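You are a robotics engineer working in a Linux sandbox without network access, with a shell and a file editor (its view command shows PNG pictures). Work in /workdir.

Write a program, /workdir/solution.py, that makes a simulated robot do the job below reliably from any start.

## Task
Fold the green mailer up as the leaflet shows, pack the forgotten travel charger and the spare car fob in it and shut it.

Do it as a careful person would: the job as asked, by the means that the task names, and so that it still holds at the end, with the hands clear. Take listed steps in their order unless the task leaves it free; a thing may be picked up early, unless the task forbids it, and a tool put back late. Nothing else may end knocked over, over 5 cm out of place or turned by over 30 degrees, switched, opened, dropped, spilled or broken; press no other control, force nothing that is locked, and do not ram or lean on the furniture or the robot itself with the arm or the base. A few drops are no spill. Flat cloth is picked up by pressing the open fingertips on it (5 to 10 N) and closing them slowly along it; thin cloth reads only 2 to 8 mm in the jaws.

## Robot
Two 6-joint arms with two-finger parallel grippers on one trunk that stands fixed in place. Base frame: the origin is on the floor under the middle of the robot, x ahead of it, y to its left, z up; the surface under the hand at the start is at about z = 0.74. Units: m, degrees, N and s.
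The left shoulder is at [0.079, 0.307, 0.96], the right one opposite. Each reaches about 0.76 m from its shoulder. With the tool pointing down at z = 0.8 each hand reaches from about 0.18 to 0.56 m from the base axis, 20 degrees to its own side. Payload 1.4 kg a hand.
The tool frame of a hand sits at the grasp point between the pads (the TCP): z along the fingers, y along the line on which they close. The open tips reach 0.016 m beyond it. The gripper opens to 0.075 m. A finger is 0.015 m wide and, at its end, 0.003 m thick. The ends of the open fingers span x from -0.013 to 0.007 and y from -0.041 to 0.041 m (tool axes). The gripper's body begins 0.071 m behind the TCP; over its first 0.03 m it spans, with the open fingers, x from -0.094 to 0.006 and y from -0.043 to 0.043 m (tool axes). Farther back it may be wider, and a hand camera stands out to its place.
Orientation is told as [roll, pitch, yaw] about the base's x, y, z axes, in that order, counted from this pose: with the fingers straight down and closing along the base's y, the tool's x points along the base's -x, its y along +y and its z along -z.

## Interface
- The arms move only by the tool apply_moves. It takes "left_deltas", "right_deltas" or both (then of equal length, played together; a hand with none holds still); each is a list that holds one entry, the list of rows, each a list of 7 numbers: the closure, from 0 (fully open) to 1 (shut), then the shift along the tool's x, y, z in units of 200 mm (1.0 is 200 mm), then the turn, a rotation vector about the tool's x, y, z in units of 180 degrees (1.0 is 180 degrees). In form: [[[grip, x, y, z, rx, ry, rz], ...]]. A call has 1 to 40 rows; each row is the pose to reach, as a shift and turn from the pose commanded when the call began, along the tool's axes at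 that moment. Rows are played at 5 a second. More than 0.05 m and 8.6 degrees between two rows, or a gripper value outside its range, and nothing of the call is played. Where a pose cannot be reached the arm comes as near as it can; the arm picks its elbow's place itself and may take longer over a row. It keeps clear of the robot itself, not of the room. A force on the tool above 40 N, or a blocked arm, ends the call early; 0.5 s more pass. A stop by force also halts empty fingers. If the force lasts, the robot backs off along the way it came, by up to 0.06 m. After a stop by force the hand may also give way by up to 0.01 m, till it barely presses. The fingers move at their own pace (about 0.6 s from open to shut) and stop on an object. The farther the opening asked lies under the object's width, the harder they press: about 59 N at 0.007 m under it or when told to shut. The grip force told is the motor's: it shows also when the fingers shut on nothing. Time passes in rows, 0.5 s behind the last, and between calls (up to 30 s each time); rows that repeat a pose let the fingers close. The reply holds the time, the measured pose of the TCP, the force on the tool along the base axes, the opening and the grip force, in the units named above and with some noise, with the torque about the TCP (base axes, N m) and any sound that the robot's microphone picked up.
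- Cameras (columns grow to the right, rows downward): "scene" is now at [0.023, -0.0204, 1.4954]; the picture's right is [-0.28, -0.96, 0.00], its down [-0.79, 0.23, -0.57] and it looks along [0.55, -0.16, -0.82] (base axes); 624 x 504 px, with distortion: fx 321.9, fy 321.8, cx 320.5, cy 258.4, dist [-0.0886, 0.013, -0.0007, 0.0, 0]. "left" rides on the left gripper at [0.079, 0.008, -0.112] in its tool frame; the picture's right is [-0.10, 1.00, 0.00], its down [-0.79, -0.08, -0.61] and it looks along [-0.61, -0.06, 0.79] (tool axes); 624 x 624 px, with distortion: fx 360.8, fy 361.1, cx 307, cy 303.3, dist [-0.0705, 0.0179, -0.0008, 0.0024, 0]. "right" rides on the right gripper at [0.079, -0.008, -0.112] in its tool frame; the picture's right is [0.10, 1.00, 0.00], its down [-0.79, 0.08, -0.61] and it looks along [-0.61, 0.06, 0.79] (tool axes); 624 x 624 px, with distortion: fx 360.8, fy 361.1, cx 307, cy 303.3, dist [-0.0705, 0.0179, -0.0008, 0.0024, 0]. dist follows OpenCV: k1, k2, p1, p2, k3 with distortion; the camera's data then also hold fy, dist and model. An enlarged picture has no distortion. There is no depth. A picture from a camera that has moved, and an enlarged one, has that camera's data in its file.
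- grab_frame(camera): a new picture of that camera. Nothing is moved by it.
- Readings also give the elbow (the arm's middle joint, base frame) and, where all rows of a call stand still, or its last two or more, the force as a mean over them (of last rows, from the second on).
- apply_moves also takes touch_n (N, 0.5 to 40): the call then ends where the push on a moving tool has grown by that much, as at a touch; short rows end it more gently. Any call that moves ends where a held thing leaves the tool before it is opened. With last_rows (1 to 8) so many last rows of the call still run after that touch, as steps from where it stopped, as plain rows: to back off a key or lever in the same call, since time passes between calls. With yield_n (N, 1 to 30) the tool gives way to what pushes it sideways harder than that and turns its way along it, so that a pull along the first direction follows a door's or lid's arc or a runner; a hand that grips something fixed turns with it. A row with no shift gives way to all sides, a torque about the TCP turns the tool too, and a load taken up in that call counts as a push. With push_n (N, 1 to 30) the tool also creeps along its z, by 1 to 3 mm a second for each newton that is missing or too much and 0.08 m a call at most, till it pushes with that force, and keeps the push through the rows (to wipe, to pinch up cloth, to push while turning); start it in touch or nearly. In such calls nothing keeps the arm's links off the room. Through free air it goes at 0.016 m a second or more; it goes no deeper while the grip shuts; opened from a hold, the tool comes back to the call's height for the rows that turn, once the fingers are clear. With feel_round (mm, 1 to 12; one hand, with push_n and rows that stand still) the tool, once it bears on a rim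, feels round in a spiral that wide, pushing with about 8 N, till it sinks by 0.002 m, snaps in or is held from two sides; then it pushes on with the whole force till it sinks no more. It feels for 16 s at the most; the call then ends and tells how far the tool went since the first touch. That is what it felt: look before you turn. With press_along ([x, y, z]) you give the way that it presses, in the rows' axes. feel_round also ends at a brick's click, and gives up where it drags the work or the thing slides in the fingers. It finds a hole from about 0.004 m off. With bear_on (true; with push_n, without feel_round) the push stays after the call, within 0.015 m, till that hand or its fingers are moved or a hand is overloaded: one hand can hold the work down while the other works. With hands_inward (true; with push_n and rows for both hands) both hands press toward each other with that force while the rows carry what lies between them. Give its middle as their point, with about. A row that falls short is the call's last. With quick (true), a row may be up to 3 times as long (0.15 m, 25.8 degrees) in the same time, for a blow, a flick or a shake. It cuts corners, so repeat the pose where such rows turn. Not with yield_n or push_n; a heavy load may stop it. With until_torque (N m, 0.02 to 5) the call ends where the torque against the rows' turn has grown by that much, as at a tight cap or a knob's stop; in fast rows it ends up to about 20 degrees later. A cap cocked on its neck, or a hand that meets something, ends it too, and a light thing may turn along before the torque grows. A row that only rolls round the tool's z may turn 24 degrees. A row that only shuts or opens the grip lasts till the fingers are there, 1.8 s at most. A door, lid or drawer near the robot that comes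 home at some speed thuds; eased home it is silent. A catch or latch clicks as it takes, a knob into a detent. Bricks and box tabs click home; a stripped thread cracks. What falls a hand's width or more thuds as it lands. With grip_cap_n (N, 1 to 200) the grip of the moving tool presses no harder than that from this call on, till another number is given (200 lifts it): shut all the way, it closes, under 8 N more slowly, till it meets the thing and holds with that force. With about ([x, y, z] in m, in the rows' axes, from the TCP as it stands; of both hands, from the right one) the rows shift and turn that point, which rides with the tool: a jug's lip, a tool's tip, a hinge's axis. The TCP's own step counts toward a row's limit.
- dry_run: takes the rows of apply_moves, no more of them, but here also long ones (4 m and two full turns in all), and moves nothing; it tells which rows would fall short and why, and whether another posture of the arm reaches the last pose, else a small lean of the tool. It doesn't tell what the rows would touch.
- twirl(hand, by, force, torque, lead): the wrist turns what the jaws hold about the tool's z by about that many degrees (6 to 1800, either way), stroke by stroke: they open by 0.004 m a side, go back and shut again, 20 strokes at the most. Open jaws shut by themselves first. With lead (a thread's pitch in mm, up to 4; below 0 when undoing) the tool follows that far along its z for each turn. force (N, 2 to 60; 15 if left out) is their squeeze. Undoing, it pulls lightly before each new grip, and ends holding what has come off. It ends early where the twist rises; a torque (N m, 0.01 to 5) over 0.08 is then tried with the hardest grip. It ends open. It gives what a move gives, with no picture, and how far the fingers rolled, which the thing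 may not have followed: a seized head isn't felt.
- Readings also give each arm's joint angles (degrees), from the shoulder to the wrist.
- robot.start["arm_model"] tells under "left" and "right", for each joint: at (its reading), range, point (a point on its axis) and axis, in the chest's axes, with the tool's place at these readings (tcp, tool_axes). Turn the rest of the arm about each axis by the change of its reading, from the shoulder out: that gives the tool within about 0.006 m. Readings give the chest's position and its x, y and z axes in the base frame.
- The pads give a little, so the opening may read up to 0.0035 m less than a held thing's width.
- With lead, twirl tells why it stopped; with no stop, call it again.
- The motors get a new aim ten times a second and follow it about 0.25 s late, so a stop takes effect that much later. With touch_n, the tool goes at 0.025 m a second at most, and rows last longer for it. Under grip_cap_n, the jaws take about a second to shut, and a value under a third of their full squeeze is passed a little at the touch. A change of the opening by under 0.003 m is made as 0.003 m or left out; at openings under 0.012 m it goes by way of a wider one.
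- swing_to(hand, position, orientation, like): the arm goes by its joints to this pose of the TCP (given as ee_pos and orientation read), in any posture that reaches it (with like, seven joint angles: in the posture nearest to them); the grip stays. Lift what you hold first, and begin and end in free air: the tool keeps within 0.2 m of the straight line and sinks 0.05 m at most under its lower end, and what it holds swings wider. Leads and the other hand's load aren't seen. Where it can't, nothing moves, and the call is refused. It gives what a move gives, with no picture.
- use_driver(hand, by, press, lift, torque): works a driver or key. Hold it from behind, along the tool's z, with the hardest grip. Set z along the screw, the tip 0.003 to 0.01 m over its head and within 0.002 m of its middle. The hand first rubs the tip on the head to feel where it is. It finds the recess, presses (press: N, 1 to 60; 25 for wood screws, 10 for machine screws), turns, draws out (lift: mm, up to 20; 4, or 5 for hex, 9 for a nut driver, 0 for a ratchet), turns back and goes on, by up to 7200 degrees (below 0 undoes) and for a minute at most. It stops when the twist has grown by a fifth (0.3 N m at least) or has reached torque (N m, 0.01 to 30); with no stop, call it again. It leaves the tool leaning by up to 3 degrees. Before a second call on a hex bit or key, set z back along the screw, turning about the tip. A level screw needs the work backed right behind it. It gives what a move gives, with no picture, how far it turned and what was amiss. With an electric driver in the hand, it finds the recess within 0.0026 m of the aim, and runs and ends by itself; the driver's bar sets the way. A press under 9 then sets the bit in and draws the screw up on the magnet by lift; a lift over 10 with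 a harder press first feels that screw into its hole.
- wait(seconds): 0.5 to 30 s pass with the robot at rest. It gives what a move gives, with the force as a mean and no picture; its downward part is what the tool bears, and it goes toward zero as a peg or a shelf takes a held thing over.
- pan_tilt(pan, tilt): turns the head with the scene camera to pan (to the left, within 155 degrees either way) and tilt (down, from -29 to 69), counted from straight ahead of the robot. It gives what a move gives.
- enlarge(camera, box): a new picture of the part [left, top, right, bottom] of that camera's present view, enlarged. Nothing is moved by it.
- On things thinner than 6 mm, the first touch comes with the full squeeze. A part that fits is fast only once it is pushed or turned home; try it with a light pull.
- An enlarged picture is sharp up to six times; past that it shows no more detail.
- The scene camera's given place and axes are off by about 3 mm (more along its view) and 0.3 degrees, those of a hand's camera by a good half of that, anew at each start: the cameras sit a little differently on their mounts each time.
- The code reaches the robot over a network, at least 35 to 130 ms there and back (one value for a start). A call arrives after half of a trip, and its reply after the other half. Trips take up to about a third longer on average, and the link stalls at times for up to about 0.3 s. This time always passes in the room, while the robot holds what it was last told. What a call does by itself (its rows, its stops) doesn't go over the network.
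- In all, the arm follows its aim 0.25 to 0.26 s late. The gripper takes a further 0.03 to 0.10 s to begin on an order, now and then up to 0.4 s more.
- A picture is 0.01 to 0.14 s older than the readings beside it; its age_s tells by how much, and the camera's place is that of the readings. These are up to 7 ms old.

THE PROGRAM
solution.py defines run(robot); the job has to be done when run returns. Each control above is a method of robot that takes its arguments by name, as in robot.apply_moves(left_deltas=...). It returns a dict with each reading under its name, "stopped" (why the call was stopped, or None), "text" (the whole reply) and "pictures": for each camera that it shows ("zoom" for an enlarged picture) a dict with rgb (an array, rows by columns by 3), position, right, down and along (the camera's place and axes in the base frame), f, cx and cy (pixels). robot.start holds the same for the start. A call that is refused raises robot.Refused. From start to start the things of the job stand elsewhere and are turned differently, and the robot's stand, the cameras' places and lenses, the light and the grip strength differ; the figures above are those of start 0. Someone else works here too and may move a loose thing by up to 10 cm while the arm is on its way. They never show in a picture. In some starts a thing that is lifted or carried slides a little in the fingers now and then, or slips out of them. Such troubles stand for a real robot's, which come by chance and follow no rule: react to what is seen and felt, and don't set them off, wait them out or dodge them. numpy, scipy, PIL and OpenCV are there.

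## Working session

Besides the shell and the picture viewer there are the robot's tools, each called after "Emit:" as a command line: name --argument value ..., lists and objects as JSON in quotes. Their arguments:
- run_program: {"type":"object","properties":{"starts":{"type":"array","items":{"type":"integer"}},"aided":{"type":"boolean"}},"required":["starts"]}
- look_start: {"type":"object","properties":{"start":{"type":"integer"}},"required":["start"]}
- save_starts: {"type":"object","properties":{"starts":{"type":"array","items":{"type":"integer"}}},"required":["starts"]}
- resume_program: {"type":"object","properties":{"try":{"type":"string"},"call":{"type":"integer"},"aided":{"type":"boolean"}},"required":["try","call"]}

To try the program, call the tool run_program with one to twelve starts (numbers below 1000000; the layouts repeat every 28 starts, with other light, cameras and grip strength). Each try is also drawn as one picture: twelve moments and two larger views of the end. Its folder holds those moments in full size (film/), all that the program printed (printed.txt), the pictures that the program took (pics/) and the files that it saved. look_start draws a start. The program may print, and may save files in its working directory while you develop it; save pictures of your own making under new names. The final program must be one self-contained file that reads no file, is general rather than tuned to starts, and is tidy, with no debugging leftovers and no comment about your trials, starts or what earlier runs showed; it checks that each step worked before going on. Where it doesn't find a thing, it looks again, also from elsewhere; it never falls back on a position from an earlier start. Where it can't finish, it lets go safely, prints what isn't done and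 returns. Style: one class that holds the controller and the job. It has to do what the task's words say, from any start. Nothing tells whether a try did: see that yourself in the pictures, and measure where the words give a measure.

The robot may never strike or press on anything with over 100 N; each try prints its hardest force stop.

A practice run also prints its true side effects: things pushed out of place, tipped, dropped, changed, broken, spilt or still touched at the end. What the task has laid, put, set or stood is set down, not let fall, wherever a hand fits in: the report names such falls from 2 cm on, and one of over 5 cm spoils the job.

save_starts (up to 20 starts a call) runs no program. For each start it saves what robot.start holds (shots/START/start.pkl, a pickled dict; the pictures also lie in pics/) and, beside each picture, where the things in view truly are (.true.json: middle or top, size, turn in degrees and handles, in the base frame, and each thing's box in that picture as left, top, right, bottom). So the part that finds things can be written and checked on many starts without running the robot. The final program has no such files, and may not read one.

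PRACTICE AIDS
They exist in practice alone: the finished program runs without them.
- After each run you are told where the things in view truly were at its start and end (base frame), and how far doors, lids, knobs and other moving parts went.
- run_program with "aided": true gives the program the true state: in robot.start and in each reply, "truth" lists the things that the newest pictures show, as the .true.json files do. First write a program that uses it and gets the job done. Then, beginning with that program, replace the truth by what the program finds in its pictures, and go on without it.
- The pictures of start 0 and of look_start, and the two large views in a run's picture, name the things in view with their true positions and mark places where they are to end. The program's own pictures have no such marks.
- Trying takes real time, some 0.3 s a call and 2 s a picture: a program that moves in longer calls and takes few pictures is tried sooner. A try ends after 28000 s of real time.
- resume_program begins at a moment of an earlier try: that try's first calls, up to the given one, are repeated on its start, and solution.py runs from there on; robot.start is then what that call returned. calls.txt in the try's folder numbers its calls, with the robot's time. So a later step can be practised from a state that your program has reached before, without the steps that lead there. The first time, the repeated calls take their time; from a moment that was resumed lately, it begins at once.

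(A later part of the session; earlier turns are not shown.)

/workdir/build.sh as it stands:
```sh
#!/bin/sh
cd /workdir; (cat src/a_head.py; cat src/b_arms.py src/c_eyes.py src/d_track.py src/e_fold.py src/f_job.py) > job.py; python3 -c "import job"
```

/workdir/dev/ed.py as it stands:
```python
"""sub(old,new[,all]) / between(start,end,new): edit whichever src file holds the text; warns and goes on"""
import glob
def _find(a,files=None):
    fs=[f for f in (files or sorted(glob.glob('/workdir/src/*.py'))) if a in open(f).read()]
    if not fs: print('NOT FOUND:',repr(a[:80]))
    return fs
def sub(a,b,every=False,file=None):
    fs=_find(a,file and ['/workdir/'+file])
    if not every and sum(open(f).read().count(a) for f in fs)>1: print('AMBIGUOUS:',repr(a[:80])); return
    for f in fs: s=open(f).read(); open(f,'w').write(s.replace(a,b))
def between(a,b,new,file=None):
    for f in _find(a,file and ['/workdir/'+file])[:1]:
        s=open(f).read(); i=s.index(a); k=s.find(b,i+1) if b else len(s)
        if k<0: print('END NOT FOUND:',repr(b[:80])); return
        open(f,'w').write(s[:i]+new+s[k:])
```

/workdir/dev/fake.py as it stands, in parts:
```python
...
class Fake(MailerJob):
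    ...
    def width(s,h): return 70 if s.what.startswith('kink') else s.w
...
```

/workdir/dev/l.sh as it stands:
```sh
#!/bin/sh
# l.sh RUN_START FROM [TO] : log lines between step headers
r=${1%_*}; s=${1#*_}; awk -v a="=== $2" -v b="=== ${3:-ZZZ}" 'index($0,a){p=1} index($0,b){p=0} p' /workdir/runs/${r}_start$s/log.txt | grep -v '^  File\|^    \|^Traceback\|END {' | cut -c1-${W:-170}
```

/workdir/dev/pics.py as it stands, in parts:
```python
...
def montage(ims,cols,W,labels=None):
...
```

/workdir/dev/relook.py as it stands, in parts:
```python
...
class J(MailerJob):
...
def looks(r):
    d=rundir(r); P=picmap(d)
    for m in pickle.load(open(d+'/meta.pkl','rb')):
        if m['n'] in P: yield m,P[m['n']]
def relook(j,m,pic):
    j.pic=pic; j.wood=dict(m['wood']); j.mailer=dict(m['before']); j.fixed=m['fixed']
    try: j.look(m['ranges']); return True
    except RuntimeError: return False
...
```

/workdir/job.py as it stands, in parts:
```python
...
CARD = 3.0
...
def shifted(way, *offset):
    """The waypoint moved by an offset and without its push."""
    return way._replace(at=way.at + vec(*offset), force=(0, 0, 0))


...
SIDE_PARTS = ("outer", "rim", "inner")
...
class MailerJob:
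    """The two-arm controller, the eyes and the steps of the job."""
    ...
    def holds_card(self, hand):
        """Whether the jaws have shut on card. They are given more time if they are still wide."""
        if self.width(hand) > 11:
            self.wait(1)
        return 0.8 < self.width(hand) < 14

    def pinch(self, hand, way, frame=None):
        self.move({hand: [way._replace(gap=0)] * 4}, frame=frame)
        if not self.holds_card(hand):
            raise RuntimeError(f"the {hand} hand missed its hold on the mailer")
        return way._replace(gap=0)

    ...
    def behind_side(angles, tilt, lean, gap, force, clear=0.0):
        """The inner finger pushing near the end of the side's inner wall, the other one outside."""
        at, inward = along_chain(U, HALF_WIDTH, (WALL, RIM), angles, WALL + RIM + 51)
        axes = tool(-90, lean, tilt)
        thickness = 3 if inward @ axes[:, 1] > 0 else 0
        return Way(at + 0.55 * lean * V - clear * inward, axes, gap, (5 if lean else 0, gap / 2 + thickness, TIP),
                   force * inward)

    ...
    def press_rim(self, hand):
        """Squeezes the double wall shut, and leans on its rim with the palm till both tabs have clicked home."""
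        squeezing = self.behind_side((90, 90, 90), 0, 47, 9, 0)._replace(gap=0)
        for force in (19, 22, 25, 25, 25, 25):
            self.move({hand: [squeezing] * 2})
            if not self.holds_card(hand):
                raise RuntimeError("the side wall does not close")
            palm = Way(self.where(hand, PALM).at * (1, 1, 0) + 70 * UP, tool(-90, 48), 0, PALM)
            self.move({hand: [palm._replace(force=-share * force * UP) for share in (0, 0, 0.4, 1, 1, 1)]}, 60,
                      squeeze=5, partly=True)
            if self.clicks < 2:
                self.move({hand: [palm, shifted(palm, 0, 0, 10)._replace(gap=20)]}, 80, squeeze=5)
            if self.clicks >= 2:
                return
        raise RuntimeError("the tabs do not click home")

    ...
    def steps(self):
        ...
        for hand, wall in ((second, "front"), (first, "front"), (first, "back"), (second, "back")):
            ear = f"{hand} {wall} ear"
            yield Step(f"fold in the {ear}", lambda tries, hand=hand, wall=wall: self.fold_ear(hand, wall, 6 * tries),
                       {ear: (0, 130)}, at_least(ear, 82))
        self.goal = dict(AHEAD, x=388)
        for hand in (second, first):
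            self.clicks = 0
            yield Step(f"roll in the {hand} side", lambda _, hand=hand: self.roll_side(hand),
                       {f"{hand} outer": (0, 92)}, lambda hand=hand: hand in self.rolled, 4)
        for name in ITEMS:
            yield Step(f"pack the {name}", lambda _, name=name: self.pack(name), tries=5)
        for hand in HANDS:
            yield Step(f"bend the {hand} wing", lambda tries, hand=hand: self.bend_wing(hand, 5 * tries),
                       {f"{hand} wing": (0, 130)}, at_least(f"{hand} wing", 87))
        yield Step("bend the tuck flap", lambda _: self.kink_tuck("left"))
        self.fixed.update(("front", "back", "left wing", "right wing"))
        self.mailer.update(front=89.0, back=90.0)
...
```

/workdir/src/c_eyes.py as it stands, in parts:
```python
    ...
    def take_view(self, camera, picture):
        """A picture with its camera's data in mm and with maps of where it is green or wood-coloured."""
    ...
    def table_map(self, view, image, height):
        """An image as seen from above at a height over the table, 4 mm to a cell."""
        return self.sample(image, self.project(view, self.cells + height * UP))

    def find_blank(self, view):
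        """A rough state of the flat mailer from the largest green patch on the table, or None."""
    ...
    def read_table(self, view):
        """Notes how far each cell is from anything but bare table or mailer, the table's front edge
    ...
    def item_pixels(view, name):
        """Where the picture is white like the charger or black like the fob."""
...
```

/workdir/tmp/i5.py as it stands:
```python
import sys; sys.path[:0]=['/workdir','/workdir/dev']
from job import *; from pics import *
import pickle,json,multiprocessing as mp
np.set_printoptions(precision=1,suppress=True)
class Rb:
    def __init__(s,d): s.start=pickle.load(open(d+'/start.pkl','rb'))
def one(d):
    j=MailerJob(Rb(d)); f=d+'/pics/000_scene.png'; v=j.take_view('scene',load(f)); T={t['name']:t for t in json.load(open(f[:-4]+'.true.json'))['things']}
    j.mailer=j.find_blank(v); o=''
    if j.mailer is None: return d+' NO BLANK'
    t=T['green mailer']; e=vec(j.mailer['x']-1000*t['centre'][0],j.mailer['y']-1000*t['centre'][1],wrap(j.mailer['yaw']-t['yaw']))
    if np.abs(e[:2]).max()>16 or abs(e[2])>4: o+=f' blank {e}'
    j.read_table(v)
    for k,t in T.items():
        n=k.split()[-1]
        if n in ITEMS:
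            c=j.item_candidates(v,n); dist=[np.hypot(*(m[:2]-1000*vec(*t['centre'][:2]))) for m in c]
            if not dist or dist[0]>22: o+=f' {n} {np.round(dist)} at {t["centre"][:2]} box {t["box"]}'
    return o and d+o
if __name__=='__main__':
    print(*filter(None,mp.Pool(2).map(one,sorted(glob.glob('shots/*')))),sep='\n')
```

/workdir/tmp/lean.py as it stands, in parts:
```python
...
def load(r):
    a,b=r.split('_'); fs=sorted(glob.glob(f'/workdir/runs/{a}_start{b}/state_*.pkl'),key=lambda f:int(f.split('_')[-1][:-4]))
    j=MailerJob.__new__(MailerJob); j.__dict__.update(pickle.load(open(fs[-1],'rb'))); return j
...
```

```bash
cd /workdir && sed -i 's/box {t\["box"\]}/box {t.get("box")}/' tmp/i5.py && time OMP_NUM_THREADS=1 python3 tmp/i5.py; W=190 dev/l.sh 060_210 "roll in the right" | head -60
```

```text
shots/10 charger [] at [0.493, 0.335] box [202, 234, 220, 253]
shots/11 fob [646.] at [0.465, -0.537] box [453, 222, 479, 240]
shots/14 charger [23.] at [0.533, 0.368] box [242, 251, 261, 267]
shots/16 fob [] at [0.486, -0.43] box [439, 255, 468, 274]
shots/18 fob [] at [0.568, -0.32] box [456, 222, 467, 236]
shots/20 charger [] at [0.435, 0.179] box [218, 290, 224, 306] fob [ 622.  354. 1120.] at [0.652, -0.384] box None
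shots/24 fob [] at [0.68, -0.392] box [418, 159, 433, 166]
shots/25 fob [] at [0.584, -0.323] box [414, 204, 427, 226]
shots/26 charger [ 22. 491. 674.] at [0.384, 0.519] box [143, 180, 163, 202]
shots/301 fob [358.   9.] at [0.568, -0.428] box [458, 187, 485, 210]
shots/304 charger [26.] at [0.503, 0.228] box [203, 286, 230, 311]
shots/308 fob [414. 633.   7.] at [0.625, -0.394] box [378, 148, 403, 170]
shots/315 fob [] at [0.586, -0.313] box [449, 208, 458, 220]
shots/317 fob [821.] at [0.422, -0.286] box [422, 257, 436, 272]
shots/318 charger [24.] at [0.493, 0.335] box [215, 255, 237, 277]
shots/319 charger [24.] at [0.406, 0.252] box [153, 288, 178, 313] fob [640.  13.] at [0.465, -0.537] box [463, 208, 494, 228]
shots/320 charger [] at [0.509, 0.227] box [171, 253, 178, 268]
shots/321 charger [505.] at [0.268, 0.414] box [134, 284, 162, 311] fob [] at [0.528, -0.344] box [475, 221, 501, 241]
shots/322 fob [387.  14. 421. 606.] at [0.59, -0.334] box [430, 284, 457, 303]
shots/324 fob [] at [0.486, -0.43] box [450, 226, 475, 243]
shots/327 fob [] at [0.543, -0.279] box [412, 263, 432, 286]
shots/328 charger [27.] at [0.435, 0.179] box [217, 286, 231, 308] fob [] at [0.652, -0.384] box [437, 203, 451, 211]
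shots/329 fob [] at [0.568, -0.428] box [430, 202, 442, 217]
shots/330 fob [] at [0.514, -0.342] box [458, 262, 479, 278]
shots/335 fob [1054.] at [0.57, -0.353] box [414, 207, 432, 221]
shots/337 fob [378.  15.] at [0.567, -0.364] box [437, 240, 458, 262]
shots/340 charger [] at [0.517, 0.191] box None fob [565.  17.] at [0.415, -0.405] box [361, 238, 386, 256]
shots/343 charger [22.] at [0.396, 0.297] box [198, 257, 221, 278] fob [] at [0.586, -0.313] box [436, 203, 447, 216]
shots/344 charger [26.] at [0.497, 0.375] box [159, 271, 178, 293]
shots/345 fob [] at [0.422, -0.286] box [406, 241, 428, 265]
shots/349 charger [24.] at [0.268, 0.414] box [152, 280, 176, 303] fob [] at [0.528, -0.344] box [449, 211, 461, 226]
shots/350 fob [604. 677.] at [0.59, -0.334] box [442, 224, 451, 237]
shots/353 fob [301.] at [0.55, -0.478] box [364, 228, 385, 242]
shots/354 charger [22.] at [0.367, 0.365] box [176, 246, 201, 269]
shots/355 charger [23.] at [0.576, 0.324] box [185, 200, 205, 221]
shots/356 charger [24.] at [0.435, 0.179] box [217, 225, 243, 248]
shots/358 charger [] at [0.447, 0.319] box [152, 342, 173, 363] fob [ 23. 476. 424.] at [0.514, -0.342] box [401, 293, 428, 312]
shots/4 fob [584. 659.] at [0.415, -0.405] box [414, 217, 443, 235]
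shots/5 fob [] at [0.42, -0.434] box [372, 166, 395, 185]
shots/6 fob [] at [0.49, -0.38] box [447, 202, 474, 226]
[329 t377] === roll in the right side (wall 1058)
[331 t380]  r[121,51,227] e[1,-1,-3] F[0,1,-1] |  T9
[333 t382]  r[270,375,175] e[1,1,-2] F[2,0,1] | 
[334 t382] LOOK(0.2s) x393(-1.9) y-3(-4.1) yaw-91(-0.5) F87(-1) B91(+1) T7(-2) RFE90(+4) RBE96(+3)
[336 t385]  l[58,62,164] e[0,0,1] F[-2,0,-1] | 
[338 t387]  l[58,62,164] e[0,1,1] F[0,1,1] w2.2 |  tilt2 L-1 T3
[340 t389]  l[58,62,164] e[1,0,0] F[2,0,6] w2.2 |  x392
[341 t389] LOOK(0.2s) x391(-1.3) y-3(-3.7) yaw-90(-0.4) F90(+2) B90(-1) RFE88(+2) RBE95(+3)
[343 t390]  l[72,62,166] e[0,1,0] F[-1,0,1] w2.4 |  y15
[345 t393]  r[255,0,40] e[-1,-1,2] F[-1,1,2] | 
[347 t395]  r[218,0,10] e[0,-1,-2] F[0,-1,-2] | 
[349 t396]  l[59,62,164] e[5,1,5] F[-3,4,7] w2.2 |  RO2
[351 t398]  r[140,14,114] e[-3,-1,0] F[4,-1,-2] | 
[353 t400]  r[47,25,93] e[1,-6,-5] F[-2,-1,1] | 
[355 t402]  r[43,26,55] e[8,-7,-9] F[0,0,0] | 
[357 t403]  r[69,26,23] e[10,-5,-5] F[0,1,0] |  RBE83
[359 t404]  l[59,63,164] e[2,1,4] F[0,2,6] w2.2 |  y11
[361 t405]  r[88,26,18] e[-3,-2,1] F[-2,-1,2] w2.1 |  x396 y4 RFE88 RBE89
[363 t409]  r[90,-41,70] e[-1,-3,1] F[-3,0,22] w2.9 |  L-3
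[365 t411]  r[90,-41,80] e[1,-1,-4] F[0,0,0] |  tilt0 RFE86
[367 t412]  r[88,26,18] e[-3,-2,1] F[-2,0,2] w2.1 |  x398 RFE88
[369 t416]  r[90,-40,70] e[1,-5,-1] F[-2,-1,24] w2.9 |  RO1
[371 t419]  r[90,-40,80] e[1,-2,-4] F[0,0,-1] |  RFE86
[373 t420]  r[88,26,18] e[-2,-2,1] F[-2,0,2] w2.1 |  RFE89
[375 t424]  r[90,-40,70] e[2,-7,-4] F[-2,1,25] w2.9 | 
[377 t426]  r[90,-40,80] e[1,-3,-3] F[0,0,-1] |  y2 RFE86 F89
[379 t427]  r[88,26,18] e[-3,-3,1] F[-3,-1,2] w2.1 |  x400 RFE90
[381 t431]  r[90,-41,70] e[2,-7,-3] F[-2,0,27] w2.9 | 
[383 t434]  r[90,-41,80] e[0,-1,-3] F[0,0,-1] |  RFE86 RBE90
[385 t435]  r[88,26,18] e[-2,-2,1] F[-2,-2,2] w2.1 |  RFE90
[387 t439]  r[90,-41,70] e[1,-6,-2] F[-2,0,26] w2.9 |  x402
[389 t442]  r[90,-41,80] e[0,-2,-4] F[1,0,-1] |  RFE86 RBE89
[391 t443]  r[88,26,18] e[-2,-1,1] F[-2,0,1] w2.1 |  RFE89 L-1
[393 t447]  r[90,-40,70] e[2,-7,-3] F[-1,-1,26] w2.9 | 
[395 t449]  r[90,-40,80] e[0,-2,-1] F[1,2,-2] |  RFE86
[395 t449] WITHDRAW
RuntimeError: the tabs do not click home
[415 t464]   !! left hand would fall short: row 5, 6 (row 5: joint 4 at its end (1 is at the shoulder); short by 0.028 m and 0.0 degrees; no clear posture reaches the last pose from here; it
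[418 t466] LOOK(0.7s) x401(-2.3) y-1(-4.7) yaw-90(-0.5) F89(-1) B91(+1) T7(-1) RFE90(+4) RBE93(+3) RR41(+41) RI61(+61)
[420 t472]  l[58,62,164] e[0,-1,2] F[1,0,0] |  y4 T8
[422 t474]  l[58,62,164] e[2,-1,1] F[-1,1,0] w2.2 |  x400 T2
[424 t475]  l[58,62,164] e[2,-1,-1] F[-2,1,6] w2.2 | 
[425 t475] LOOK(0.2s) x399(-1.0) y-0(-4.4) yaw-90(-0.5) F90(-0) B91(+0) RFE89(+3) RBE93(+3) RO-4(-4) RR40(+40) RI61(+61)
[427 t477]  l[73,60,165] e[-1,0,2] F[2,-1,1] w2.2 |  tilt4
[429 t479]  r[255,0,40] e[1,-1,2] F[-2,0,1] | 
[431 t481]  r[218,0,10] e[0,-2,-1] F[3,-2,-1] | 
[433 t482]  l[60,60,163] e[1,0,0] F[2,1,7] w2.2 |  tilt1 RI3 RR3 RO6
[435 t485]  r[44,25,67] e[36,-1,-14] F[-5,-10,8] |  x410 y20 RI6 RR17 RO90 RFE91 RBE91
[435 t485] WITHDRAW
RuntimeError: the side wall jams
[455 t500]   !! left hand would fall short: row 4, 5 (row 4: joint 4 at its end (1 is at the shoulder); short by 0.017 m and 0.0 degrees; no clear posture reaches the last pose from here; it
[458 t502] LOOK(0.8s) x403(-2.4) y7(-4.8) yaw-90(-0.4) F89(-1) B91(+1) T7(-1) RFE91(+2) RBE93(+2) RO44(-4) RR45(+36) RI65(+58)
[460 t508]  l[58,62,164] e[-1,-1,0] F[-2,0,0] |  x405 y12 RR9 RO48 RFE89 T8
[462 t510]  l[58,62,164] e[-1,0,0] F[0,-1,1] w2.2 |  T3
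[464 t511]  l[58,62,164] e[0,1,-2] F[-1,0,5] w2.2 | 
[465 t511] LOOK(0.3s) x402(-2.3) y7(-4.1) yaw-90(-0.2) F90(-0) B90(+0) RFE94(+5) RBE93(+2) RO45(-2) RR43(+33) RI64(+58)
[467 t514]  r[141,11,30] e[1,-2,1] F[-1,0,1] |  RFE86
[469 t519]   !! stopped in row 13 (right hand): the held thing left the tool; the commanded pose is now the measured one
[469 t519]  r[43,26,55] e[6,2,11] F[-1,-1,-2] |  x407 y14 RI47 RO79 RFE89
[469 t519] WITHDRAW
real	0m34.201s
user	1m2.025s
sys	0m2.570s
```

```bash
cd /workdir && sed -i 's/dist\[0\]>22/min(dist[:4])>30/' tmp/i5.py && OMP_NUM_THREADS=1 python3 tmp/i5.py > tmp/i5.txt; python3 - <<'X'
import re,cv2,numpy as np,sys
sys.path.insert(0,'dev'); from pics import montage
ims=[];lab=[]
for l in open('tmp/i5.txt'):
    d=l.split()[0]
    for n,b in re.findall(r'(charger|fob) \[[^\]]*\] at \[[^\]]*\] box (\[[^\]]*\]|None)',l):
        if b=='None': continue
        b=eval(b); c=((b[0]+b[2])//2,(b[1]+b[3])//2); im=cv2.imread(d+'/pics/000_scene.png')[c[1]-32:c[1]+32,c[0]-40:c[0]+40]
        ims.append(cv2.resize(im,None,fx=4,fy=4)); lab.append(d[6:]+n[0])
print(len(ims)); montage(ims,8,170,lab)
X
```

```text
27
```

View /workdir/tmp/a.png

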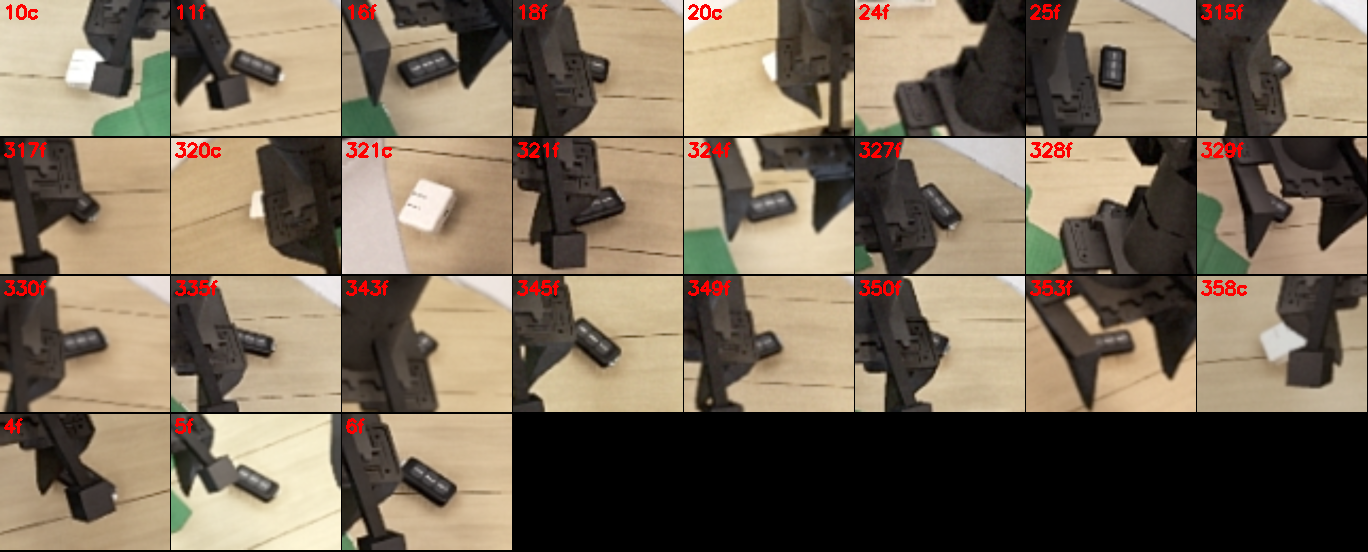

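```bash
cd /workdir && cat > tmp/i6.py <<'X'
import sys; sys.path[:0]=['/workdir','/workdir/dev','/workdir/tmp']
from i5 import *
d='shots/'+sys.argv[1]; name=sys.argv[2]
j=MailerJob(Rb(d)); f=d+'/pics/000_scene.png'; v=j.take_view('scene',load(f)); j.mailer=j.find_blank(v); j.read_table(v)
m=j.table_map(v,j.item_pixels(v,name),10); g=j.table_map(v,np.maximum(v['warm'],v['green']),10); rgb=j.table_map(v,v['rgb'],10)[...,::-1]
o=np.vstack([rgb[::-1,::-1],np.dstack([m*255,g*160,(j.room>0)*120])[::-1,::-1]]).clip(0,255).astype('u1')
cv2.imwrite('tmp/a.png',cv2.resize(o,None,fx=2.5,fy=2.5,interpolation=cv2.INTER_NEAREST))
X
python3 tmp/i6.py 321 charger
```

```text
(no output)
```

View /workdir/tmp/a.png

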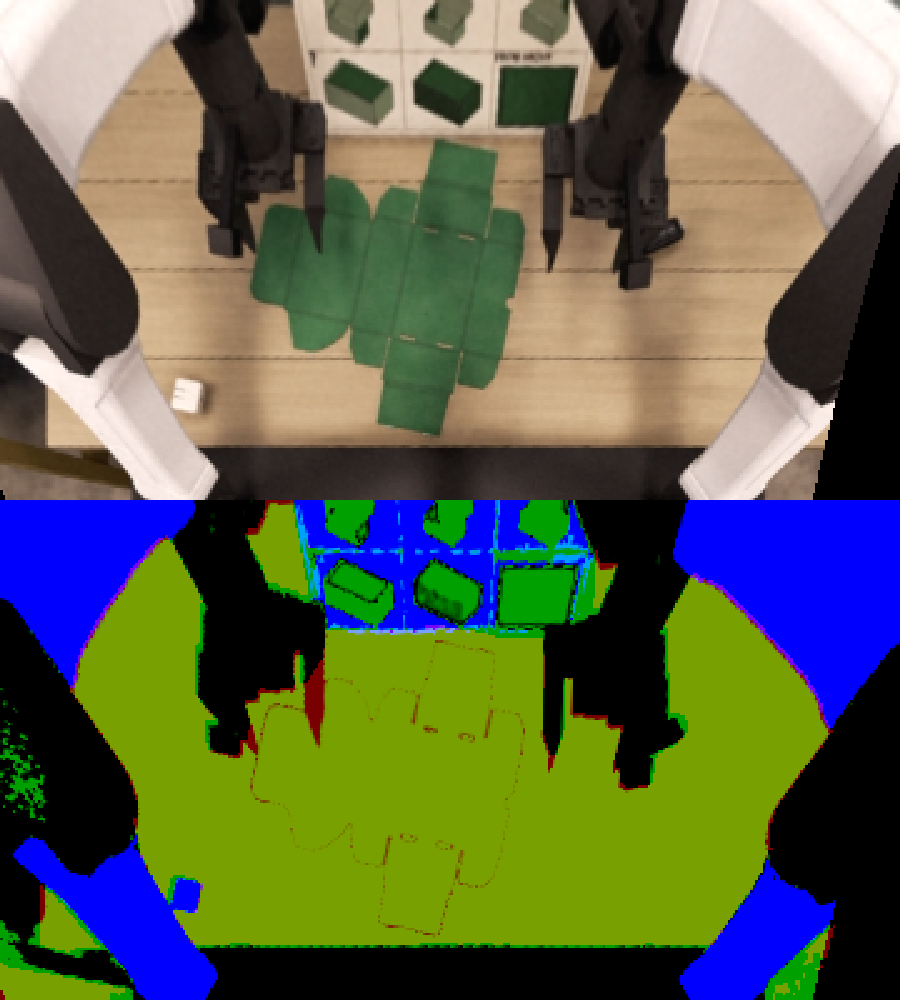

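```bash
cd /workdir && for r in 060_200 060_216; do W=170 dev/l.sh $r "roll in the right" "pack the" | head -42; echo; done; grep -h -o "\[88,26,18\] e[^|]*" runs/05[5-7]*/log.txt runs/060*/log.txt | grep -o "w[0-9.]*" | sort | uniq -c | sort -k2.2n | tr '\n' ' '
```

```text
[329 t366] === roll in the right side (wall 1062)
[331 t369]  r[121,44,225] e[0,0,-3] F[-2,0,-1] |  T9
[333 t370]  r[270,375,175] e[-1,2,0] F[3,0,1] | 
[334 t370] LOOK(0.2s) x397(+3.5) y-2(-5.0) yaw-91(-0.3) F87(-1) B90(-0) T9(-0) RFE87(+1) RBE100(+1)
[336 t373]  l[58,62,164] e[0,0,1] F[-3,0,-1] | 
[338 t375]  l[58,62,164] e[1,-1,1] F[-2,0,-1] w2.2 |  L-2 T3
[340 t377]  l[58,62,164] e[1,-2,-1] F[-2,1,5] w2.2 | 
[341 t377] LOOK(0.3s) x398(+4.3) y-2(-4.9) yaw-91(-0.4) F88(-0) B90(-1) T3(+1) RFE86(+1) RBE100(+1)
[343 t378]  l[72,60,165] e[0,3,2] F[4,0,2] w2.1 |  x397 y4 tilt4
[345 t381]  r[255,0,40] e[0,1,1] F[0,1,1] | 
[347 t383]  r[218,0,10] e[2,-1,-2] F[1,0,-1] | 
[349 t384]  l[59,60,162] e[1,0,0] F[0,1,9] w2.1 |  tilt0 RI3 RR4 RO6
[351 t386]  r[140,14,114] e[0,-1,-2] F[0,0,-2] |  RI7 RR8 RO61
[353 t388]  r[47,25,93] e[2,3,3] F[0,-1,3] |  RI14 RR46 RO90 RFE90
[355 t390]  r[43,26,55] e[1,1,1] F[-1,-1,2] |  RI11 RR96
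[357 t391]  r[69,26,23] e[-2,8,9] F[0,2,4] |  RI49 RR99 RBE95
[359 t392]  l[59,60,162] e[1,1,0] F[-2,3,5] w2.1 | 
[361 t393]  r[88,26,18] e[-7,10,14] F[-3,-4,6] w15.7 |  x401 y6 RI91 RR78 RBE93
[362 t395] WITHDRAW
RuntimeError: the side wall does not close
[382 t409]   !! left hand would fall short: row 6 (row 6: joint 4 at its end (1 is at the shoulder); short by 0.016 m and 0.0 degrees; no clear posture reaches the last p
[385 t411] LOOK(0.9s) x402(+3.2) y1(-4.7) yaw-91(-0.2) F87(-1) B90(-1) T8(-0) RFE87(+1) RBE101(+12) RO51(+0) RR49(-4) RI57(+7)
[387 t417]  l[58,62,164] e[0,1,0] F[1,-1,-1] |  x399 RI51 RR53 RO51 RBE89 RFE86 T9
[389 t419]  l[58,62,164] e[0,1,1] F[1,-1,1] w2.2 |  x401 T3
[391 t420]  l[58,62,164] e[1,1,-2] F[-2,1,7] w2.2 | 
[392 t420] LOOK(0.2s) x406(+4.0) y1(-4.1) yaw-91(-0.0) F89(+1) B89(-1) T3(+1) RFE87(+1) RBE101(+12) RO50(-0) RR50(-4) RI52(+2)
[394 t424]  r[138,11,34] e[0,-2,1] F[-2,0,1] | 
[396 t427]  r[43,26,55] e[7,-3,-3] F[-1,-1,1] |  tilt2 RI62 RR60 RO82 RFE89
[398 t429]  r[69,26,23] e[0,1,1] F[0,1,0] |  RI85 RR72 RO88
[400 t430]  l[59,63,162] e[0,-1,0] F[2,1,7] w2.1 | 
[402 t431]  r[88,26,18] e[-2,3,6] F[-1,0,4] w8.4 |  x405 y8 tilt0 RI108 RO90
[404 t434]   !! heard: click, click
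[404 t434]  r[90,-36,70] e[2,0,2] F[-2,-1,20] w9.4 |  RI95 RR85 F89
[406 t437]  r[94,33,94] e[-1,0,-3] F[2,1,-1] | 
[408 t440]  r[270,375,175] e[-1,-1,1] F[-2,1,0] | 
[409 t440] LOOK(0.2s) x409(+3.6) y3(-5.1) yaw-91(+0.2) F89(-1) B90(-0)

[321 t387] === roll in the right side (wall 1011)
[323 t390]  r[125,45,223] e[-2,-2,-2] F[-2,0,-1] |  T9
[325 t392]  r[270,375,175] e[0,-1,2] F[3,1,0] | 
[326 t392] LOOK(0.2s) x395(-0.5) y1(-1.0) yaw-92(+0.2) F87(-0) B91(+0) T8(-1) RFE90(+2) RBE98(+2)
[328 t395]  l[58,62,164] e[1,-2,0] F[-3,1,0] | 
[330 t397]  l[58,62,164] e[0,-1,1] F[1,0,1] w2.3 |  L-1 T3
[332 t398]  l[58,62,164] e[1,-2,-1] F[0,0,5] w2.3 | 
[333 t398] LOOK(0.3s) x395(+0.4) y1(-1.2) yaw-92(+0.3) F89(+2) B90(-1) T3(+0) RFE89(+1) RBE97(+1)
[335 t400]  l[72,60,165] e[-1,0,2] F[0,0,0] w2.3 |  tilt4
[337 t403]  r[255,0,40] e[0,1,0] F[2,-2,-1] | 
[339 t405]  r[218,0,10] e[3,1,-2] F[1,0,-1] | 
[341 t406]  l[59,60,163] e[1,-1,0] F[2,0,5] w2.3 |  tilt1 RI3 RR3 RO6
[343 t408]  r[140,14,114] e[-2,-1,-4] F[-1,-2,0] |  RI7 RR8 RO62
[345 t410]  r[47,25,93] e[3,4,2] F[-2,-1,2] |  RI14 RR47 RO90 RFE91
[347 t412]  r[43,26,55] e[0,0,3] F[0,-1,0] |  RI11 RR93
[349 t414]  r[69,26,23] e[-2,7,8] F[0,0,2] |  RI50 RR99
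[351 t415]  l[59,61,163] e[1,-1,0] F[2,-1,6] w2.3 | 
[353 t416]  r[88,26,18] e[-6,9,14] F[-4,-4,7] w16.2 |  x398 y5 RI90 RR78 RBE92
[354 t418] WITHDRAW
RuntimeError: the side wall does not close
[374 t432]   !! left hand would fall short: row 5, 6 (row 5: joint 4 at its end (1 is at the shoulder); short by 0.02 m and 0.0 degrees; no clear posture reaches the last
[377 t435] LOOK(0.9s) x397(-0.5) y4(-0.9) yaw-92(+0.3) F88(-0) B90(+0) T8(-0) RFE89(+1) RBE97(+8) RO53(+2) RR47(-6) RI59(+8)
[379 t441]  l[58,62,164] e[1,1,-1] F[-4,1,-1] |  RI51 RR54 RO51 RFE88 RBE89 T9
[381 t443]  l[58,62,164] e[1,2,-1] F[-1,0,1] w2.0 |  x401 T3
[383 t444]  l[58,62,164] e[1,2,-3] F[2,0,7] w2.0 | 
[384 t444] LOOK(0.3s) x402(-0.4) y4(-1.1) yaw-92(+0.4) F87(-1) B90(+0) RFE89(+1) RBE97(+8) RO52(+1) RR48(-6) RI58(+7)
[386 t448]  r[137,11,36] e[-1,-3,-1] F[-1,-1,1] | 
[388 t451]  r[43,26,55] e[7,-2,-3] F[0,1,1] |  RI61 RR60 RO82 RBE91
[390 t452]  r[69,26,23] e[6,1,-1] F[-1,-1,1] |  RI81 RR83 RO89 RFE89 RBE90
[392 t453]  l[59,66,161] e[1,-1,0] F[-2,0,6] w2.0 | 
[394 t454]  r[88,26,18] e[0,2,5] F[-1,-1,4] w8.3 |  x403 y7 RI108 RR72
[396 t458]   !! heard: click, click
[396 t458]  r[91,-37,70] e[2,0,2] F[0,0,20] w9.2 |  RI93 RR87 F89
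[398 t461]  r[95,32,94] e[1,0,-3] F[0,1,-1] |  RI91 RR89
[400 t464]  r[270,375,175] e[-2,-2,0] F[-2,0,-1] | 
[401 t464] LOOK(0.2s) x404(-0.0) y6(-1.1) yaw-91(-0.3) F89(-1) B90(+0)

      1 w14.7       1 w16.2       1 w37.4       1 w39.2       2 w15.7       2 w8.8       6 w2.1       8 w8.7       9 w8.3      18 w8.5      26 w8.6      40 w8.4 
```

```bash
cd /workdir && python3 - <<'X'
import glob,re
for f in sorted(glob.glob('runs/05[6-7]*/log.txt')+glob.glob('runs/060*/log.txt')):
    st={}; out=None
    for l in open(f):
        if '|' in l:
            for k,v in re.findall(r' ([A-Z]+)(-?\d+)',l.split('|')[1]): st[k]=int(v)
        m=re.search(r'=== roll in the (\w+)',l)
        if m: s=m[1][0].upper(); out=f"{f[5:17]} {s} FE{st.get(s+'FE')} BE{st.get(s+'BE')}"; n=0
        if out:
            m=re.search(s.lower()+r'\[(47,25,93|43,26,55|69,26,23|88,26,18)\] e(\[.*?\])( F\[.*?\])( w[\d.]+)?',l)
            if m:
                out+=f" | {m[2]:11s} O{st.get(s+'O')} R{st.get(s+'R')} I{st.get(s+'I')}"+(m[4] or '' if m[1][:2]=='88' else '')
                if m[1][:2]=='88': print(out); out=None
X
```

```text
056_start155 R FE87 BE94 | [0,4,4]     O91 R50 I14 | [-3,5,6]    O91 R80 I26 | [-3,6,6]    O89 R88 I68 | [-3,8,12]   O89 R69 I111 w8.4
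056_start155 L FE86 BE101 | [1,4,3]     O90 R50 I14 | [0,2,2]     O90 R95 I12 | [-1,8,8]    O90 R99 I52 | [-2,10,13]  O90 R73 I108 w8.6
056_start156 R FE86 BE101 | [1,4,7]     O92 R48 I14 | [-2,4,9]    O92 R79 I25 | [-2,7,9]    O89 R79 I77 | [-2,8,11]   O89 R70 I110 w8.6
056_start156 L FE85 BE94 | [4,3,6]     O90 R44 I14 | [2,2,3]     O90 R96 I11 | [-4,6,11]   O90 R98 I53 | [-9,9,16]   O90 R78 I91 w15.7
056_start158 R FE87 BE99 | [0,3,4]     O91 R51 I14 | [-3,2,6]    O91 R83 I22 | [0,6,7]     O89 R88 I66 | [0,6,11]    O89 R70 I110 w8.7
056_start158 L FE86 BE92 | [2,3,4]     O90 R48 I14 | [1,1,2]     O90 R98 I12 | [-2,4,6]    O90 R98 I59 | [-6,7,12]   O90 R69 I111 w8.6
056_start159 R FE85 BE98 | [2,2,4]     O91 R49 I14 | [-2,3,6]    O91 R81 I25 | [-1,7,6]    O89 R81 I72 | [-1,9,11]   O90 R66 I114 w8.3
056_start159 L FE87 BE91 | [11,9,4]    O90 R39 I13 | [0,3,5]     O88 R96 I11 | [-5,8,10]   O88 R98 I56 | [-7,10,15]  O90 R74 I106 w8.6
056_start161 L FE86 BE98 | [0,3,4]     O91 R49 I14 | [-1,4,5]    O91 R77 I29 | [1,6,7]     O89 R81 I74 | [1,7,11]    O89 R69 I111 w8.6
056_start161 R FE86 BE96 | [1,2,4]     O90 R50 I14 | [0,0,3]     O90 R98 I11 | [-2,4,7]    O90 R98 I58 | [-6,8,13]   O90 R71 I109 w8.6
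056_start162 L FE83 BE101 | [1,2,4]     O92 R47 I14 | [-3,5,8]    O92 R75 I28 | [-1,6,10]   O89 R73 I80 | [-1,7,12]   O89 R68 I112 w8.4
056_start162 R FE85 BE94 | [2,2,5]     O90 R48 I14 | [-2,1,2]    O90 R98 I12 | [-4,7,8]    O90 R98 I54 | [-7,11,15]  O90 R70 I110 w8.4
056_start163 L FE86 BE94 | [2,4,4]     O91 R48 I14 | [-1,5,5]    O91 R80 I26 | [-1,6,6]    O89 R88 I67 | [-2,6,12]   O89 R76 I104 w8.6
056_start163 R FE87 BE93 | [61,35,9]   O46 R21 I24 | [10,11,7]   O90 R32 I24 | [0,1,2]     O90 R85 I24 | [-1,6,7]    O90 R98 I54 | [-4,9,13]   O90 R69 I111 w8.6
056_start165 L FE86 BE95 | [0,4,5]     O91 R48 I14 | [-3,4,6]    O91 R83 I22 | [-1,5,7]    O89 R89 I64 | [-1,7,12]   O89 R68 I112 w8.4
056_start165 R FE86 BE92 | [7,6,4]     O90 R46 I14 | [0,1,2]     O90 R98 I12 | [-4,6,7]    O90 R98 I57 | [-7,9,13]   O90 R70 I110 w8.4
056_start166 L FE86 BE93 | [1,2,4]     O91 R49 I14 | [-2,3,6]    O91 R77 I30 | [-1,6,9]    O89 R83 I73 | [-3,9,12]   O89 R68 I112 w8.3
056_start166 R FE86 BE98 | [61,35,9]   O45 R23 I24 | [10,12,8]   O90 R34 I24 | [1,1,3]     O88 R90 I24 | [-3,6,6]    O90 R99 I56 | [-6,10,13]  O90 R75 I106 w8.6
056_start167 R FE86 BE96 | [0,4,6]     O91 R49 I14 | [-4,3,8]    O91 R81 I24 | [-1,6,6]    O89 R86 I69 | [-1,8,11]   O89 R69 I111 w8.3
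056_start167 L FE85 BE92 | [1,2,3]     O90 R47 I14 | [0,2,2]     O88 R96 I12 | [-2,7,7]    O88 R98 I53 | [-6,11,14]  O90 R73 I107 w8.6
057_start168 L FE86 BE99 | [3,1,0]     O91 R55 I14 | [-2,3,5]    O91 R81 I25 | [2,5,5]     O89 R84 I71 | [2,6,9]     O89 R71 I109 w8.6
057_start168 R FE89 BE93 | [0,3,4]     O90 R50 I14 | [0,-1,2]    O90 R98 I12 | [-2,4,7]    O90 R98 I54 | [-5,9,13]   O90 R70 I110 w8.4
057_start171 L FE87 BE97 | [2,3,4]     O91 R49 I14 | [-1,4,6]    O91 R81 I22 | [2,6,6]     O89 R87 I67 | [2,6,11]    O90 R69 I111 w8.7
057_start171 R FE86 BE94 | [2,2,3]     O90 R45 I14 | [1,2,2]     O88 R98 I12 | [-3,6,6]    O88 R98 I56 | [-5,9,12]   O90 R72 I108 w8.4
057_start173 L FE82 BE95 | [2,4,3]     O91 R46 I14 | [-1,6,8]    O91 R66 I39 | [-3,8,9]    O89 R68 I85 | [-2,8,13]   O89 R68 I112 w8.4
057_start173 R FE85 BE95 | [1,3,4]     O90 R49 I14 | [0,1,1]     O90 R98 I12 | [-3,6,8]    O90 R98 I54 | [-6,11,15]  O90 R69 I111 w8.4
057_start177 L FE86 BE95 | [3,3,3]     O92 R50 I13 | [-1,5,8]    O92 R74 I31 | [-2,6,8]    O89 R72 I84 | [-1,8,11]   O89 R69 I111 w8.5
057_start177 R FE85 BE95 | [1,4,5]     O90 R48 I14 | [1,0,2]     O90 R97 I11 | [-1,6,8]    O90 R98 I54 | [-6,10,14]  O90 R75 I96 w14.7
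057_start181 R FE85 BE92 | [1,3,5]     O91 R48 I14 | [-1,4,7]    O91 R71 I36 | [-1,5,7]    O89 R75 I82 | [-2,7,12]   O89 R68 I112 w8.4
057_start181 L FE87 BE95 | [1,3,3]     O90 R50 I14 | [2,1,1]     O90 R98 I12 | [-2,6,8]    O90 R98 I53 | [-5,10,14]  O90 R72 I109 w8.8
057_start183 R FE86 BE93 | [2,4,5]     O91 R46 I14 | [-3,5,7]    O91 R79 I26 | [-3,7,9]    O89 R88 I66 | [-5,10,12]  O89 R69 I111 w8.3
057_start183 L FE87 BE95 | [1,3,4]     O90 R51 I14 | [3,1,2]     O90 R98 I11 | [-2,5,7]    O90 R98 I54 | [-5,9,13]   O90 R71 I109 w8.5
057_start185 L FE84 BE95 | [1,3,4]     O91 R48 I14 | [-2,6,8]    O91 R69 I35 | [-1,7,7]    O89 R73 I80 | [0,7,11]    O89 R69 I112 w8.4
057_start185 R FE87 BE95 | [1,4,5]     O90 R48 I14 | [2,1,1]     O90 R98 I12 | [-2,6,8]    O90 R98 I52 | [-4,11,14]  O90 R70 I110 w8.4
057_start187 R FE84 BE98 | [1,5,5]     O91 R48 I14 | [-2,5,6]    O91 R80 I24 | [-1,6,7]    O89 R84 I70 | [0,8,11]    O90 R68 I112 w8.5
057_start187 L FE85 BE94 | [1,3,4]     O90 R48 I14 | [0,0,2]     O88 R98 I11 | [-3,6,7]    O88 R98 I53 | [-2,8,12]   O90 R70 I110 w8.5
057_start194 L FE85 BE94 | [1,3,4]     O91 R48 I14 | [0,5,8]     O91 R74 I31 | [-3,7,8]    O89 R78 I77 | [-4,8,13]   O89 R72 I108 w8.5
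057_start194 R FE87 BE96 | [3,4,5]     O90 R50 I14 | [0,3,3]     O90 R99 I12 | [-1,6,6]    O90 R99 I57 | [-4,10,12]  O90 R76 I104 w8.6
057_start195 R FE86 BE95 | [1,3,4]     O91 R50 I14 | [-3,4,7]    O91 R71 I35 | [-1,5,6]    O89 R74 I82 | [-1,6,10]   O89 R67 I113 w8.4
057_start195 L FE86 BE95 | [2,4,4]     O90 R46 I14 | [0,1,2]     O88 R96 I12 | [0,4,6]     O88 R98 I55 | [-2,7,11]   O90 R74 I106 w8.4
060_start197 L FE85 BE90 | [5,-1,4]    O91 R46 I14 | [1,1,8]     O91 R68 I37 | [1,3,10]    O89 R73 I81 | [1,4,14]    O89 R69 I111 w8.4
060_start197 R FE90 BE93 | [2,4,4]     O90 R46 I14 | [1,3,2]     O90 R98 I12 | [-5,7,7]    O90 R98 I57 | [-7,8,13]   O90 R72 I109 w8.5
060_start198 R FE90 BE95 | [1,3,4]     O91 R49 I14 | [-2,3,5]    O91 R81 I24 | [-2,5,6]    O91 R90 I63 | [1,7,11]    O89 R70 I110 w8.6
060_start198 L FE88 BE94 | [1,4,5]     O90 R48 I14 | [1,0,2]     O90 R98 I12 | [-2,4,6]    O90 R98 I56 | [-2,8,11]   O90 R75 I105 w8.6
060_start200 L FE84 BE98 | [1,4,5]     O92 R49 I14 | [-3,4,7]    O92 R77 I32 | [-1,5,7]    O89 R74 I84 | [-2,7,10]   O90 R66 I113 w8.4
060_start200 R FE86 BE99 | [2,3,3]     O90 R46 I14 | [1,1,1]     O90 R96 I11 | [-2,8,9]    O90 R99 I49 | [-7,10,14]  O90 R78 I91 w15.7
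060_start202 R FE87 BE96 | [3,4,4]     O91 R47 I14 | [-1,3,6]    O91 R82 I24 | [-1,7,10]   O89 R87 I67 | [-3,10,15]  O89 R68 I112 w8.4
060_start202 L FE87 BE93 | [1,3,5]     O90 R47 I14 | [1,1,3]     O90 R95 I11 | [0,4,8]     O90 R98 I55 | [-4,9,14]   O90 R69 I111 w8.5
060_start203 R FE88 BE93 | [2,2,3]     O91 R50 I14 | [-1,4,6]    O91 R82 I23 | [-2,5,7]    O89 R90 I65 | [-4,10,12]  O89 R69 I111 w8.6
060_start203 L FE87 BE94 | [1,3,5]     O90 R50 I14 | [0,1,2]     O90 R99 I12 | [-1,3,6]    O90 R99 I58 | [-4,6,10]   O90 R72 I108 w8.6
060_start204 L FE86 BE94 | [0,4,5]     O91 R50 I14 | [-3,4,6]    O91 R76 I31 | [-1,6,6]    O89 R76 I81 | [-2,6,9]    O89 R67 I113 w8.3
060_start204 R FE87 BE99 | [1,4,4]     O90 R50 I14 | [0,1,2]     O90 R98 I12 | [-2,5,6]    O90 R98 I59 | [-4,8,12]   O90 R73 I107 w8.6
060_start206 R FE82 BE95 | [2,4,4]     O91 R46 I14 | [-2,6,9]    O91 R73 I31 | [-2,8,8]    O89 R73 I82 | [-4,8,11]   O90 R73 I108 w8.7
060_start206 L FE83 BE91 | [2,4,4]     O90 R47 I14 | [0,2,3]     O89 R98 I11 | [-2,6,8]    O89 R98 I56 | [-7,10,15]  O89 R72 I108 w8.4
060_start208 L FE86 BE95 | [2,4,4]     O91 R48 I14 | [-2,5,7]    O91 R80 I23 | [-2,7,8]    O89 R89 I64 | [-3,10,13]  O89 R72 I108 w8.6
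060_start208 R FE84 BE94 | [1,3,3]     O90 R51 I14 | [-1,1,3]    O90 R98 I12 | [-2,5,6]    O90 R98 I58 | [-5,10,13]  O90 R70 I110 w8.6
060_start210 L FE84 BE99 | [1,4,5]     O91 R50 I14 | [-1,5,7]    O91 R73 I34 | [1,7,7]     O89 R73 I82 | [2,7,11]    O89 R68 I112 w8.5
060_start210 R FE86 BE93 | [1,-6,-5]   O2 RNone INone | [8,-7,-9]   O2 RNone INone | [10,-5,-5]  O2 RNone INone | [-3,-2,1]   O2 RNone INone w2.1
060_start216 L FE84 BE95 | [2,1,4]     O92 R48 I14 | [-4,4,6]    O92 R75 I31 | [-1,6,6]    O89 R73 I82 | [-2,7,10]   O89 R68 I112 w8.3
060_start216 R FE88 BE96 | [3,4,2]     O90 R47 I14 | [0,0,3]     O90 R93 I11 | [-2,7,8]    O90 R99 I50 | [-6,9,14]   O90 R78 I90 w16.2
060_start220 R FE85 BE95 | [1,4,4]     O91 R48 I14 | [-2,5,9]    O91 R74 I29 | [-2,6,8]    O89 R76 I79 | [-2,7,11]   O90 R73 I107 w8.7
060_start220 L FE85 BE98 | [0,3,5]     O90 R51 I14 | [1,2,3]     O90 R98 I12 | [-1,5,6]    O90 R98 I56 | [-3,7,12]   O90 R71 I109 w8.4
```

```bash
cd /workdir && cat > tmp/r2.py <<'X'
import sys; sys.path[:0]=['/workdir','/workdir/dev']
from relook import *
j=J()
for d in sorted(glob.glob('runs/05[4-7]*')+glob.glob('runs/060*')):
    r=d.split('/')[-1].replace('start','')
    if not os.path.exists(d+'/meta.pkl'): continue
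    for m,pic in looks(r):
        k=[n for n in (m['ranges'] or {}) if 'outer' in n and n not in m['fixed']]
        if not k: continue
        h=k[0].split()[0]; names=[f'{h} {p}' for p in SIDE_PARTS]; o=f"{r}:{m['n']} truth "+' '.join(f"{m['truth'][n]:3.0f}" for n in names)+' before '+' '.join(f"{m['before'][n]:3.0f}" for n in names)
        for rg in ({names[0]:(0,92)},{names[0]:(0,92),names[2]:(0,100),names[1]:(0,90)},{names[0]:(0,92),names[1]:(0,70),names[2]:(0,70)}):
            ok=relook(j,dict(m,ranges=rg),pic); o+=' | '+' '.join(f"{j.mailer[n]:3.0f}" for n in names)+('' if ok else ' FAIL')
        print(o)
X
python3 tmp/r2.py
```

```text
055_118:326 truth   0  -0  -0 before  -2   2   2 |  -1   1   1 |  -1   0   3 |  -1   1   3
055_119:307 truth   0  -0  -0 before  -3   2   2 |  -3   3   2 |  -4   3   3 |  -4   3   3
055_119:343 truth   0  -0  -0 before  -3   2   2 |  -3   3   3 |  -4   3   3 |  -4   3   3
056_156:360 truth  49  52  48 before  47  41  61 |  50  50  51 |  50  51  50 |  50  50  50
056_156:394 truth  48  52  48 before  50  51  49 |  48  53  47 |  48  53  47 |  48  53  47
056_156:428 truth  48  52  48 before  48  53  47 |  49  52  47 |  49  52  47 |  49  52  48
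056_156:462 truth  49  52  48 before  49  53  47 |  50  52  48 |  50  52  48 |  50  52  48
056_163:354 truth  26   7   9 before  46  16  14 |  24  10   7 |  24  14   3 |  24   8   9
056_166:331 truth  26   8   9 before  46  16  14 |  24  11   7 |  24  16   1 |  24  10   8
057_181:358 truth  90  78 102 before  47  41  61 |  90  46  65 |  90  88  40 |  90  70  63
057_181:397 truth  90  78 102 before  47  41  61 |  90  47  66 |  90  58  82 |  90  69  67
057_181:450 truth  90  78 102 before  47  41  61 |  90  47  66 |  90  49  78 |  90  61  66
060_200:385 truth  51  53  51 before  47  41  61 |  51  49  57 |  51  50  57 |  51  50  57
060_210:418 truth   0  -0   0 before  47  41  61 |  -3  41  61 |  -2   3   1 |  -2   3   1
060_210:458 truth  48   9   7 before  46  40  61 |  44  45  65 |  46  19  -0 |  47   0  19
060_210:492 truth  69  10  24 before  45  43  64 |  32  42  65 |  45  24  13 |  46  -5  44
060_210:542 truth  50  26  31 before  47  41  61 |  50  47  45 |  49  52   4 |  54  12  38
060_216:377 truth  51  54  51 before  47  41  61 |  53  47  59 |  53  48  58 |  53  47  59
```

```bash
cd /workdir && PYTHONPATH=dev python3 - <<'X'
from ed import *
sub('''                       {f"{hand} outer": (0, 92)}, lambda hand=hand: hand in self.rolled, 4)''','''                       {f"{hand} outer": (0, 92), f"{hand} rim": (0, 70), f"{hand} inner": (0, 70)},
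                       lambda hand=hand: hand in self.rolled, 5)''')
sub('''        squeezing = self.behind_side((90, 90, 90), 0, 47, 9, 0)._replace(gap=0)
''','''        squeezing = shifted(self.behind_side((90, 90, 90), 0, 47, 9, 0), 0, 7, 9)._replace(gap=0)
''')
sub('''            if not self.holds_card(hand):
                raise RuntimeError("the side wall does not close")''','''            if not self.holds_card(hand) or self.width(hand) < 2 * CARD:
                raise RuntimeError("the jaws have not shut on a double wall")''')
X
./build.sh; cat mkdev.sh; sed -n 1,200p dev/fake.py | grep -n "width" ; time python3 dev/fake.py 1 4 9 11 14 26 2>&1 | tail -30
```

```text
#!/bin/sh
cd /workdir; ./build.sh && (cat job.py dev/wrap.py $2; echo "OPTIONS=dict($1)") > solution.py; python3 -c "import solution"
8:np.set_printoptions(precision=0,suppress=True,linewidth=200)
50:    def width(s,h): return 70 if s.what.startswith('kink') else s.w
  1 kink the tuck flap [5/2] r:tuck/fin 3@0, r:tuck/tip -1@0
89 kink the tuck flap
  1 raise the back wall [8/26] r:table/body 7@25
  1 raise the back wall [11/10] l:base/tip 2@0
122 raise the back wall
  1 raise the front wall [7/26] arms tip/fin 18@25
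  1 raise the front wall [8/14] arms tip/fin 20@0
  1 raise the front wall [9/6] r:base/tip 6@0
154 raise the front wall
  1 turn the mailer to the front [3/8] r:front/fin -0@0, r:front/tip -1@0
165 turn the mailer to the front
  1 fold in the left front ear [1/32] l:left front ear/fin 5@31
  1 fold in the left front ear [3/12] l:left front ear/fin -1@0, l:left front ear/tip -1@2
179 fold in the left front ear
  1 fold in the right front ear [1/16] r:front/fin 0@0, r:front/tip -0@0
  1 fold in the right front ear [4/8] l:front/fin -0@0, l:front/tip -1@0
  1 fold in the right front ear [8/12] r:right front ear/fin -1@0, r:right front ear/tip -1@2
201 fold in the right front ear
  1 fold in the right back ear [1/16] l:front/fin 0@0, l:front/tip -0@0
  1 fold in the right back ear [3/24] l:lid/fin -1@22, l:lid/tip -1@22, l:tuck/fin -1@22, l:tuck/tip -1@22
  1 fold in the right back ear [8/18] r:right back ear/fin -1@1, r:right back ear/tip -1@5
228 fold in the right back ear
  1 fold in the left back ear [1/16] l:tuck/fin 8@4
  1 fold in the left back ear [3/40] r:lid/fin -1@38, r:lid/tip -1@38, r:tuck/fin -1@38, r:tuck/tip -1@38
  1 fold in the left back ear [8/18] l:left back ear/fin -1@1, l:left back ear/tip -1@5
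255 fold in the left back ear
  1 roll in the left side [10/4] l:left front ear/fin 2@0, l:left back ear/fin -0@1, l:left back ear/tip -1@0, l:left inner/body -1@1, l:left inner/fin -1@0
roll in the left side: the jaws have not shut on a double wall
FAILED 1 roll in the left side
1 t270 edge 332.0 802.0 (8, 'raise the back wall', 6) ['take cl cam30 lean30 at(629,214,74)', 'parked [616. 252.]']
real	0m23.304s
user	0m22.842s
sys	0m0.141s
```

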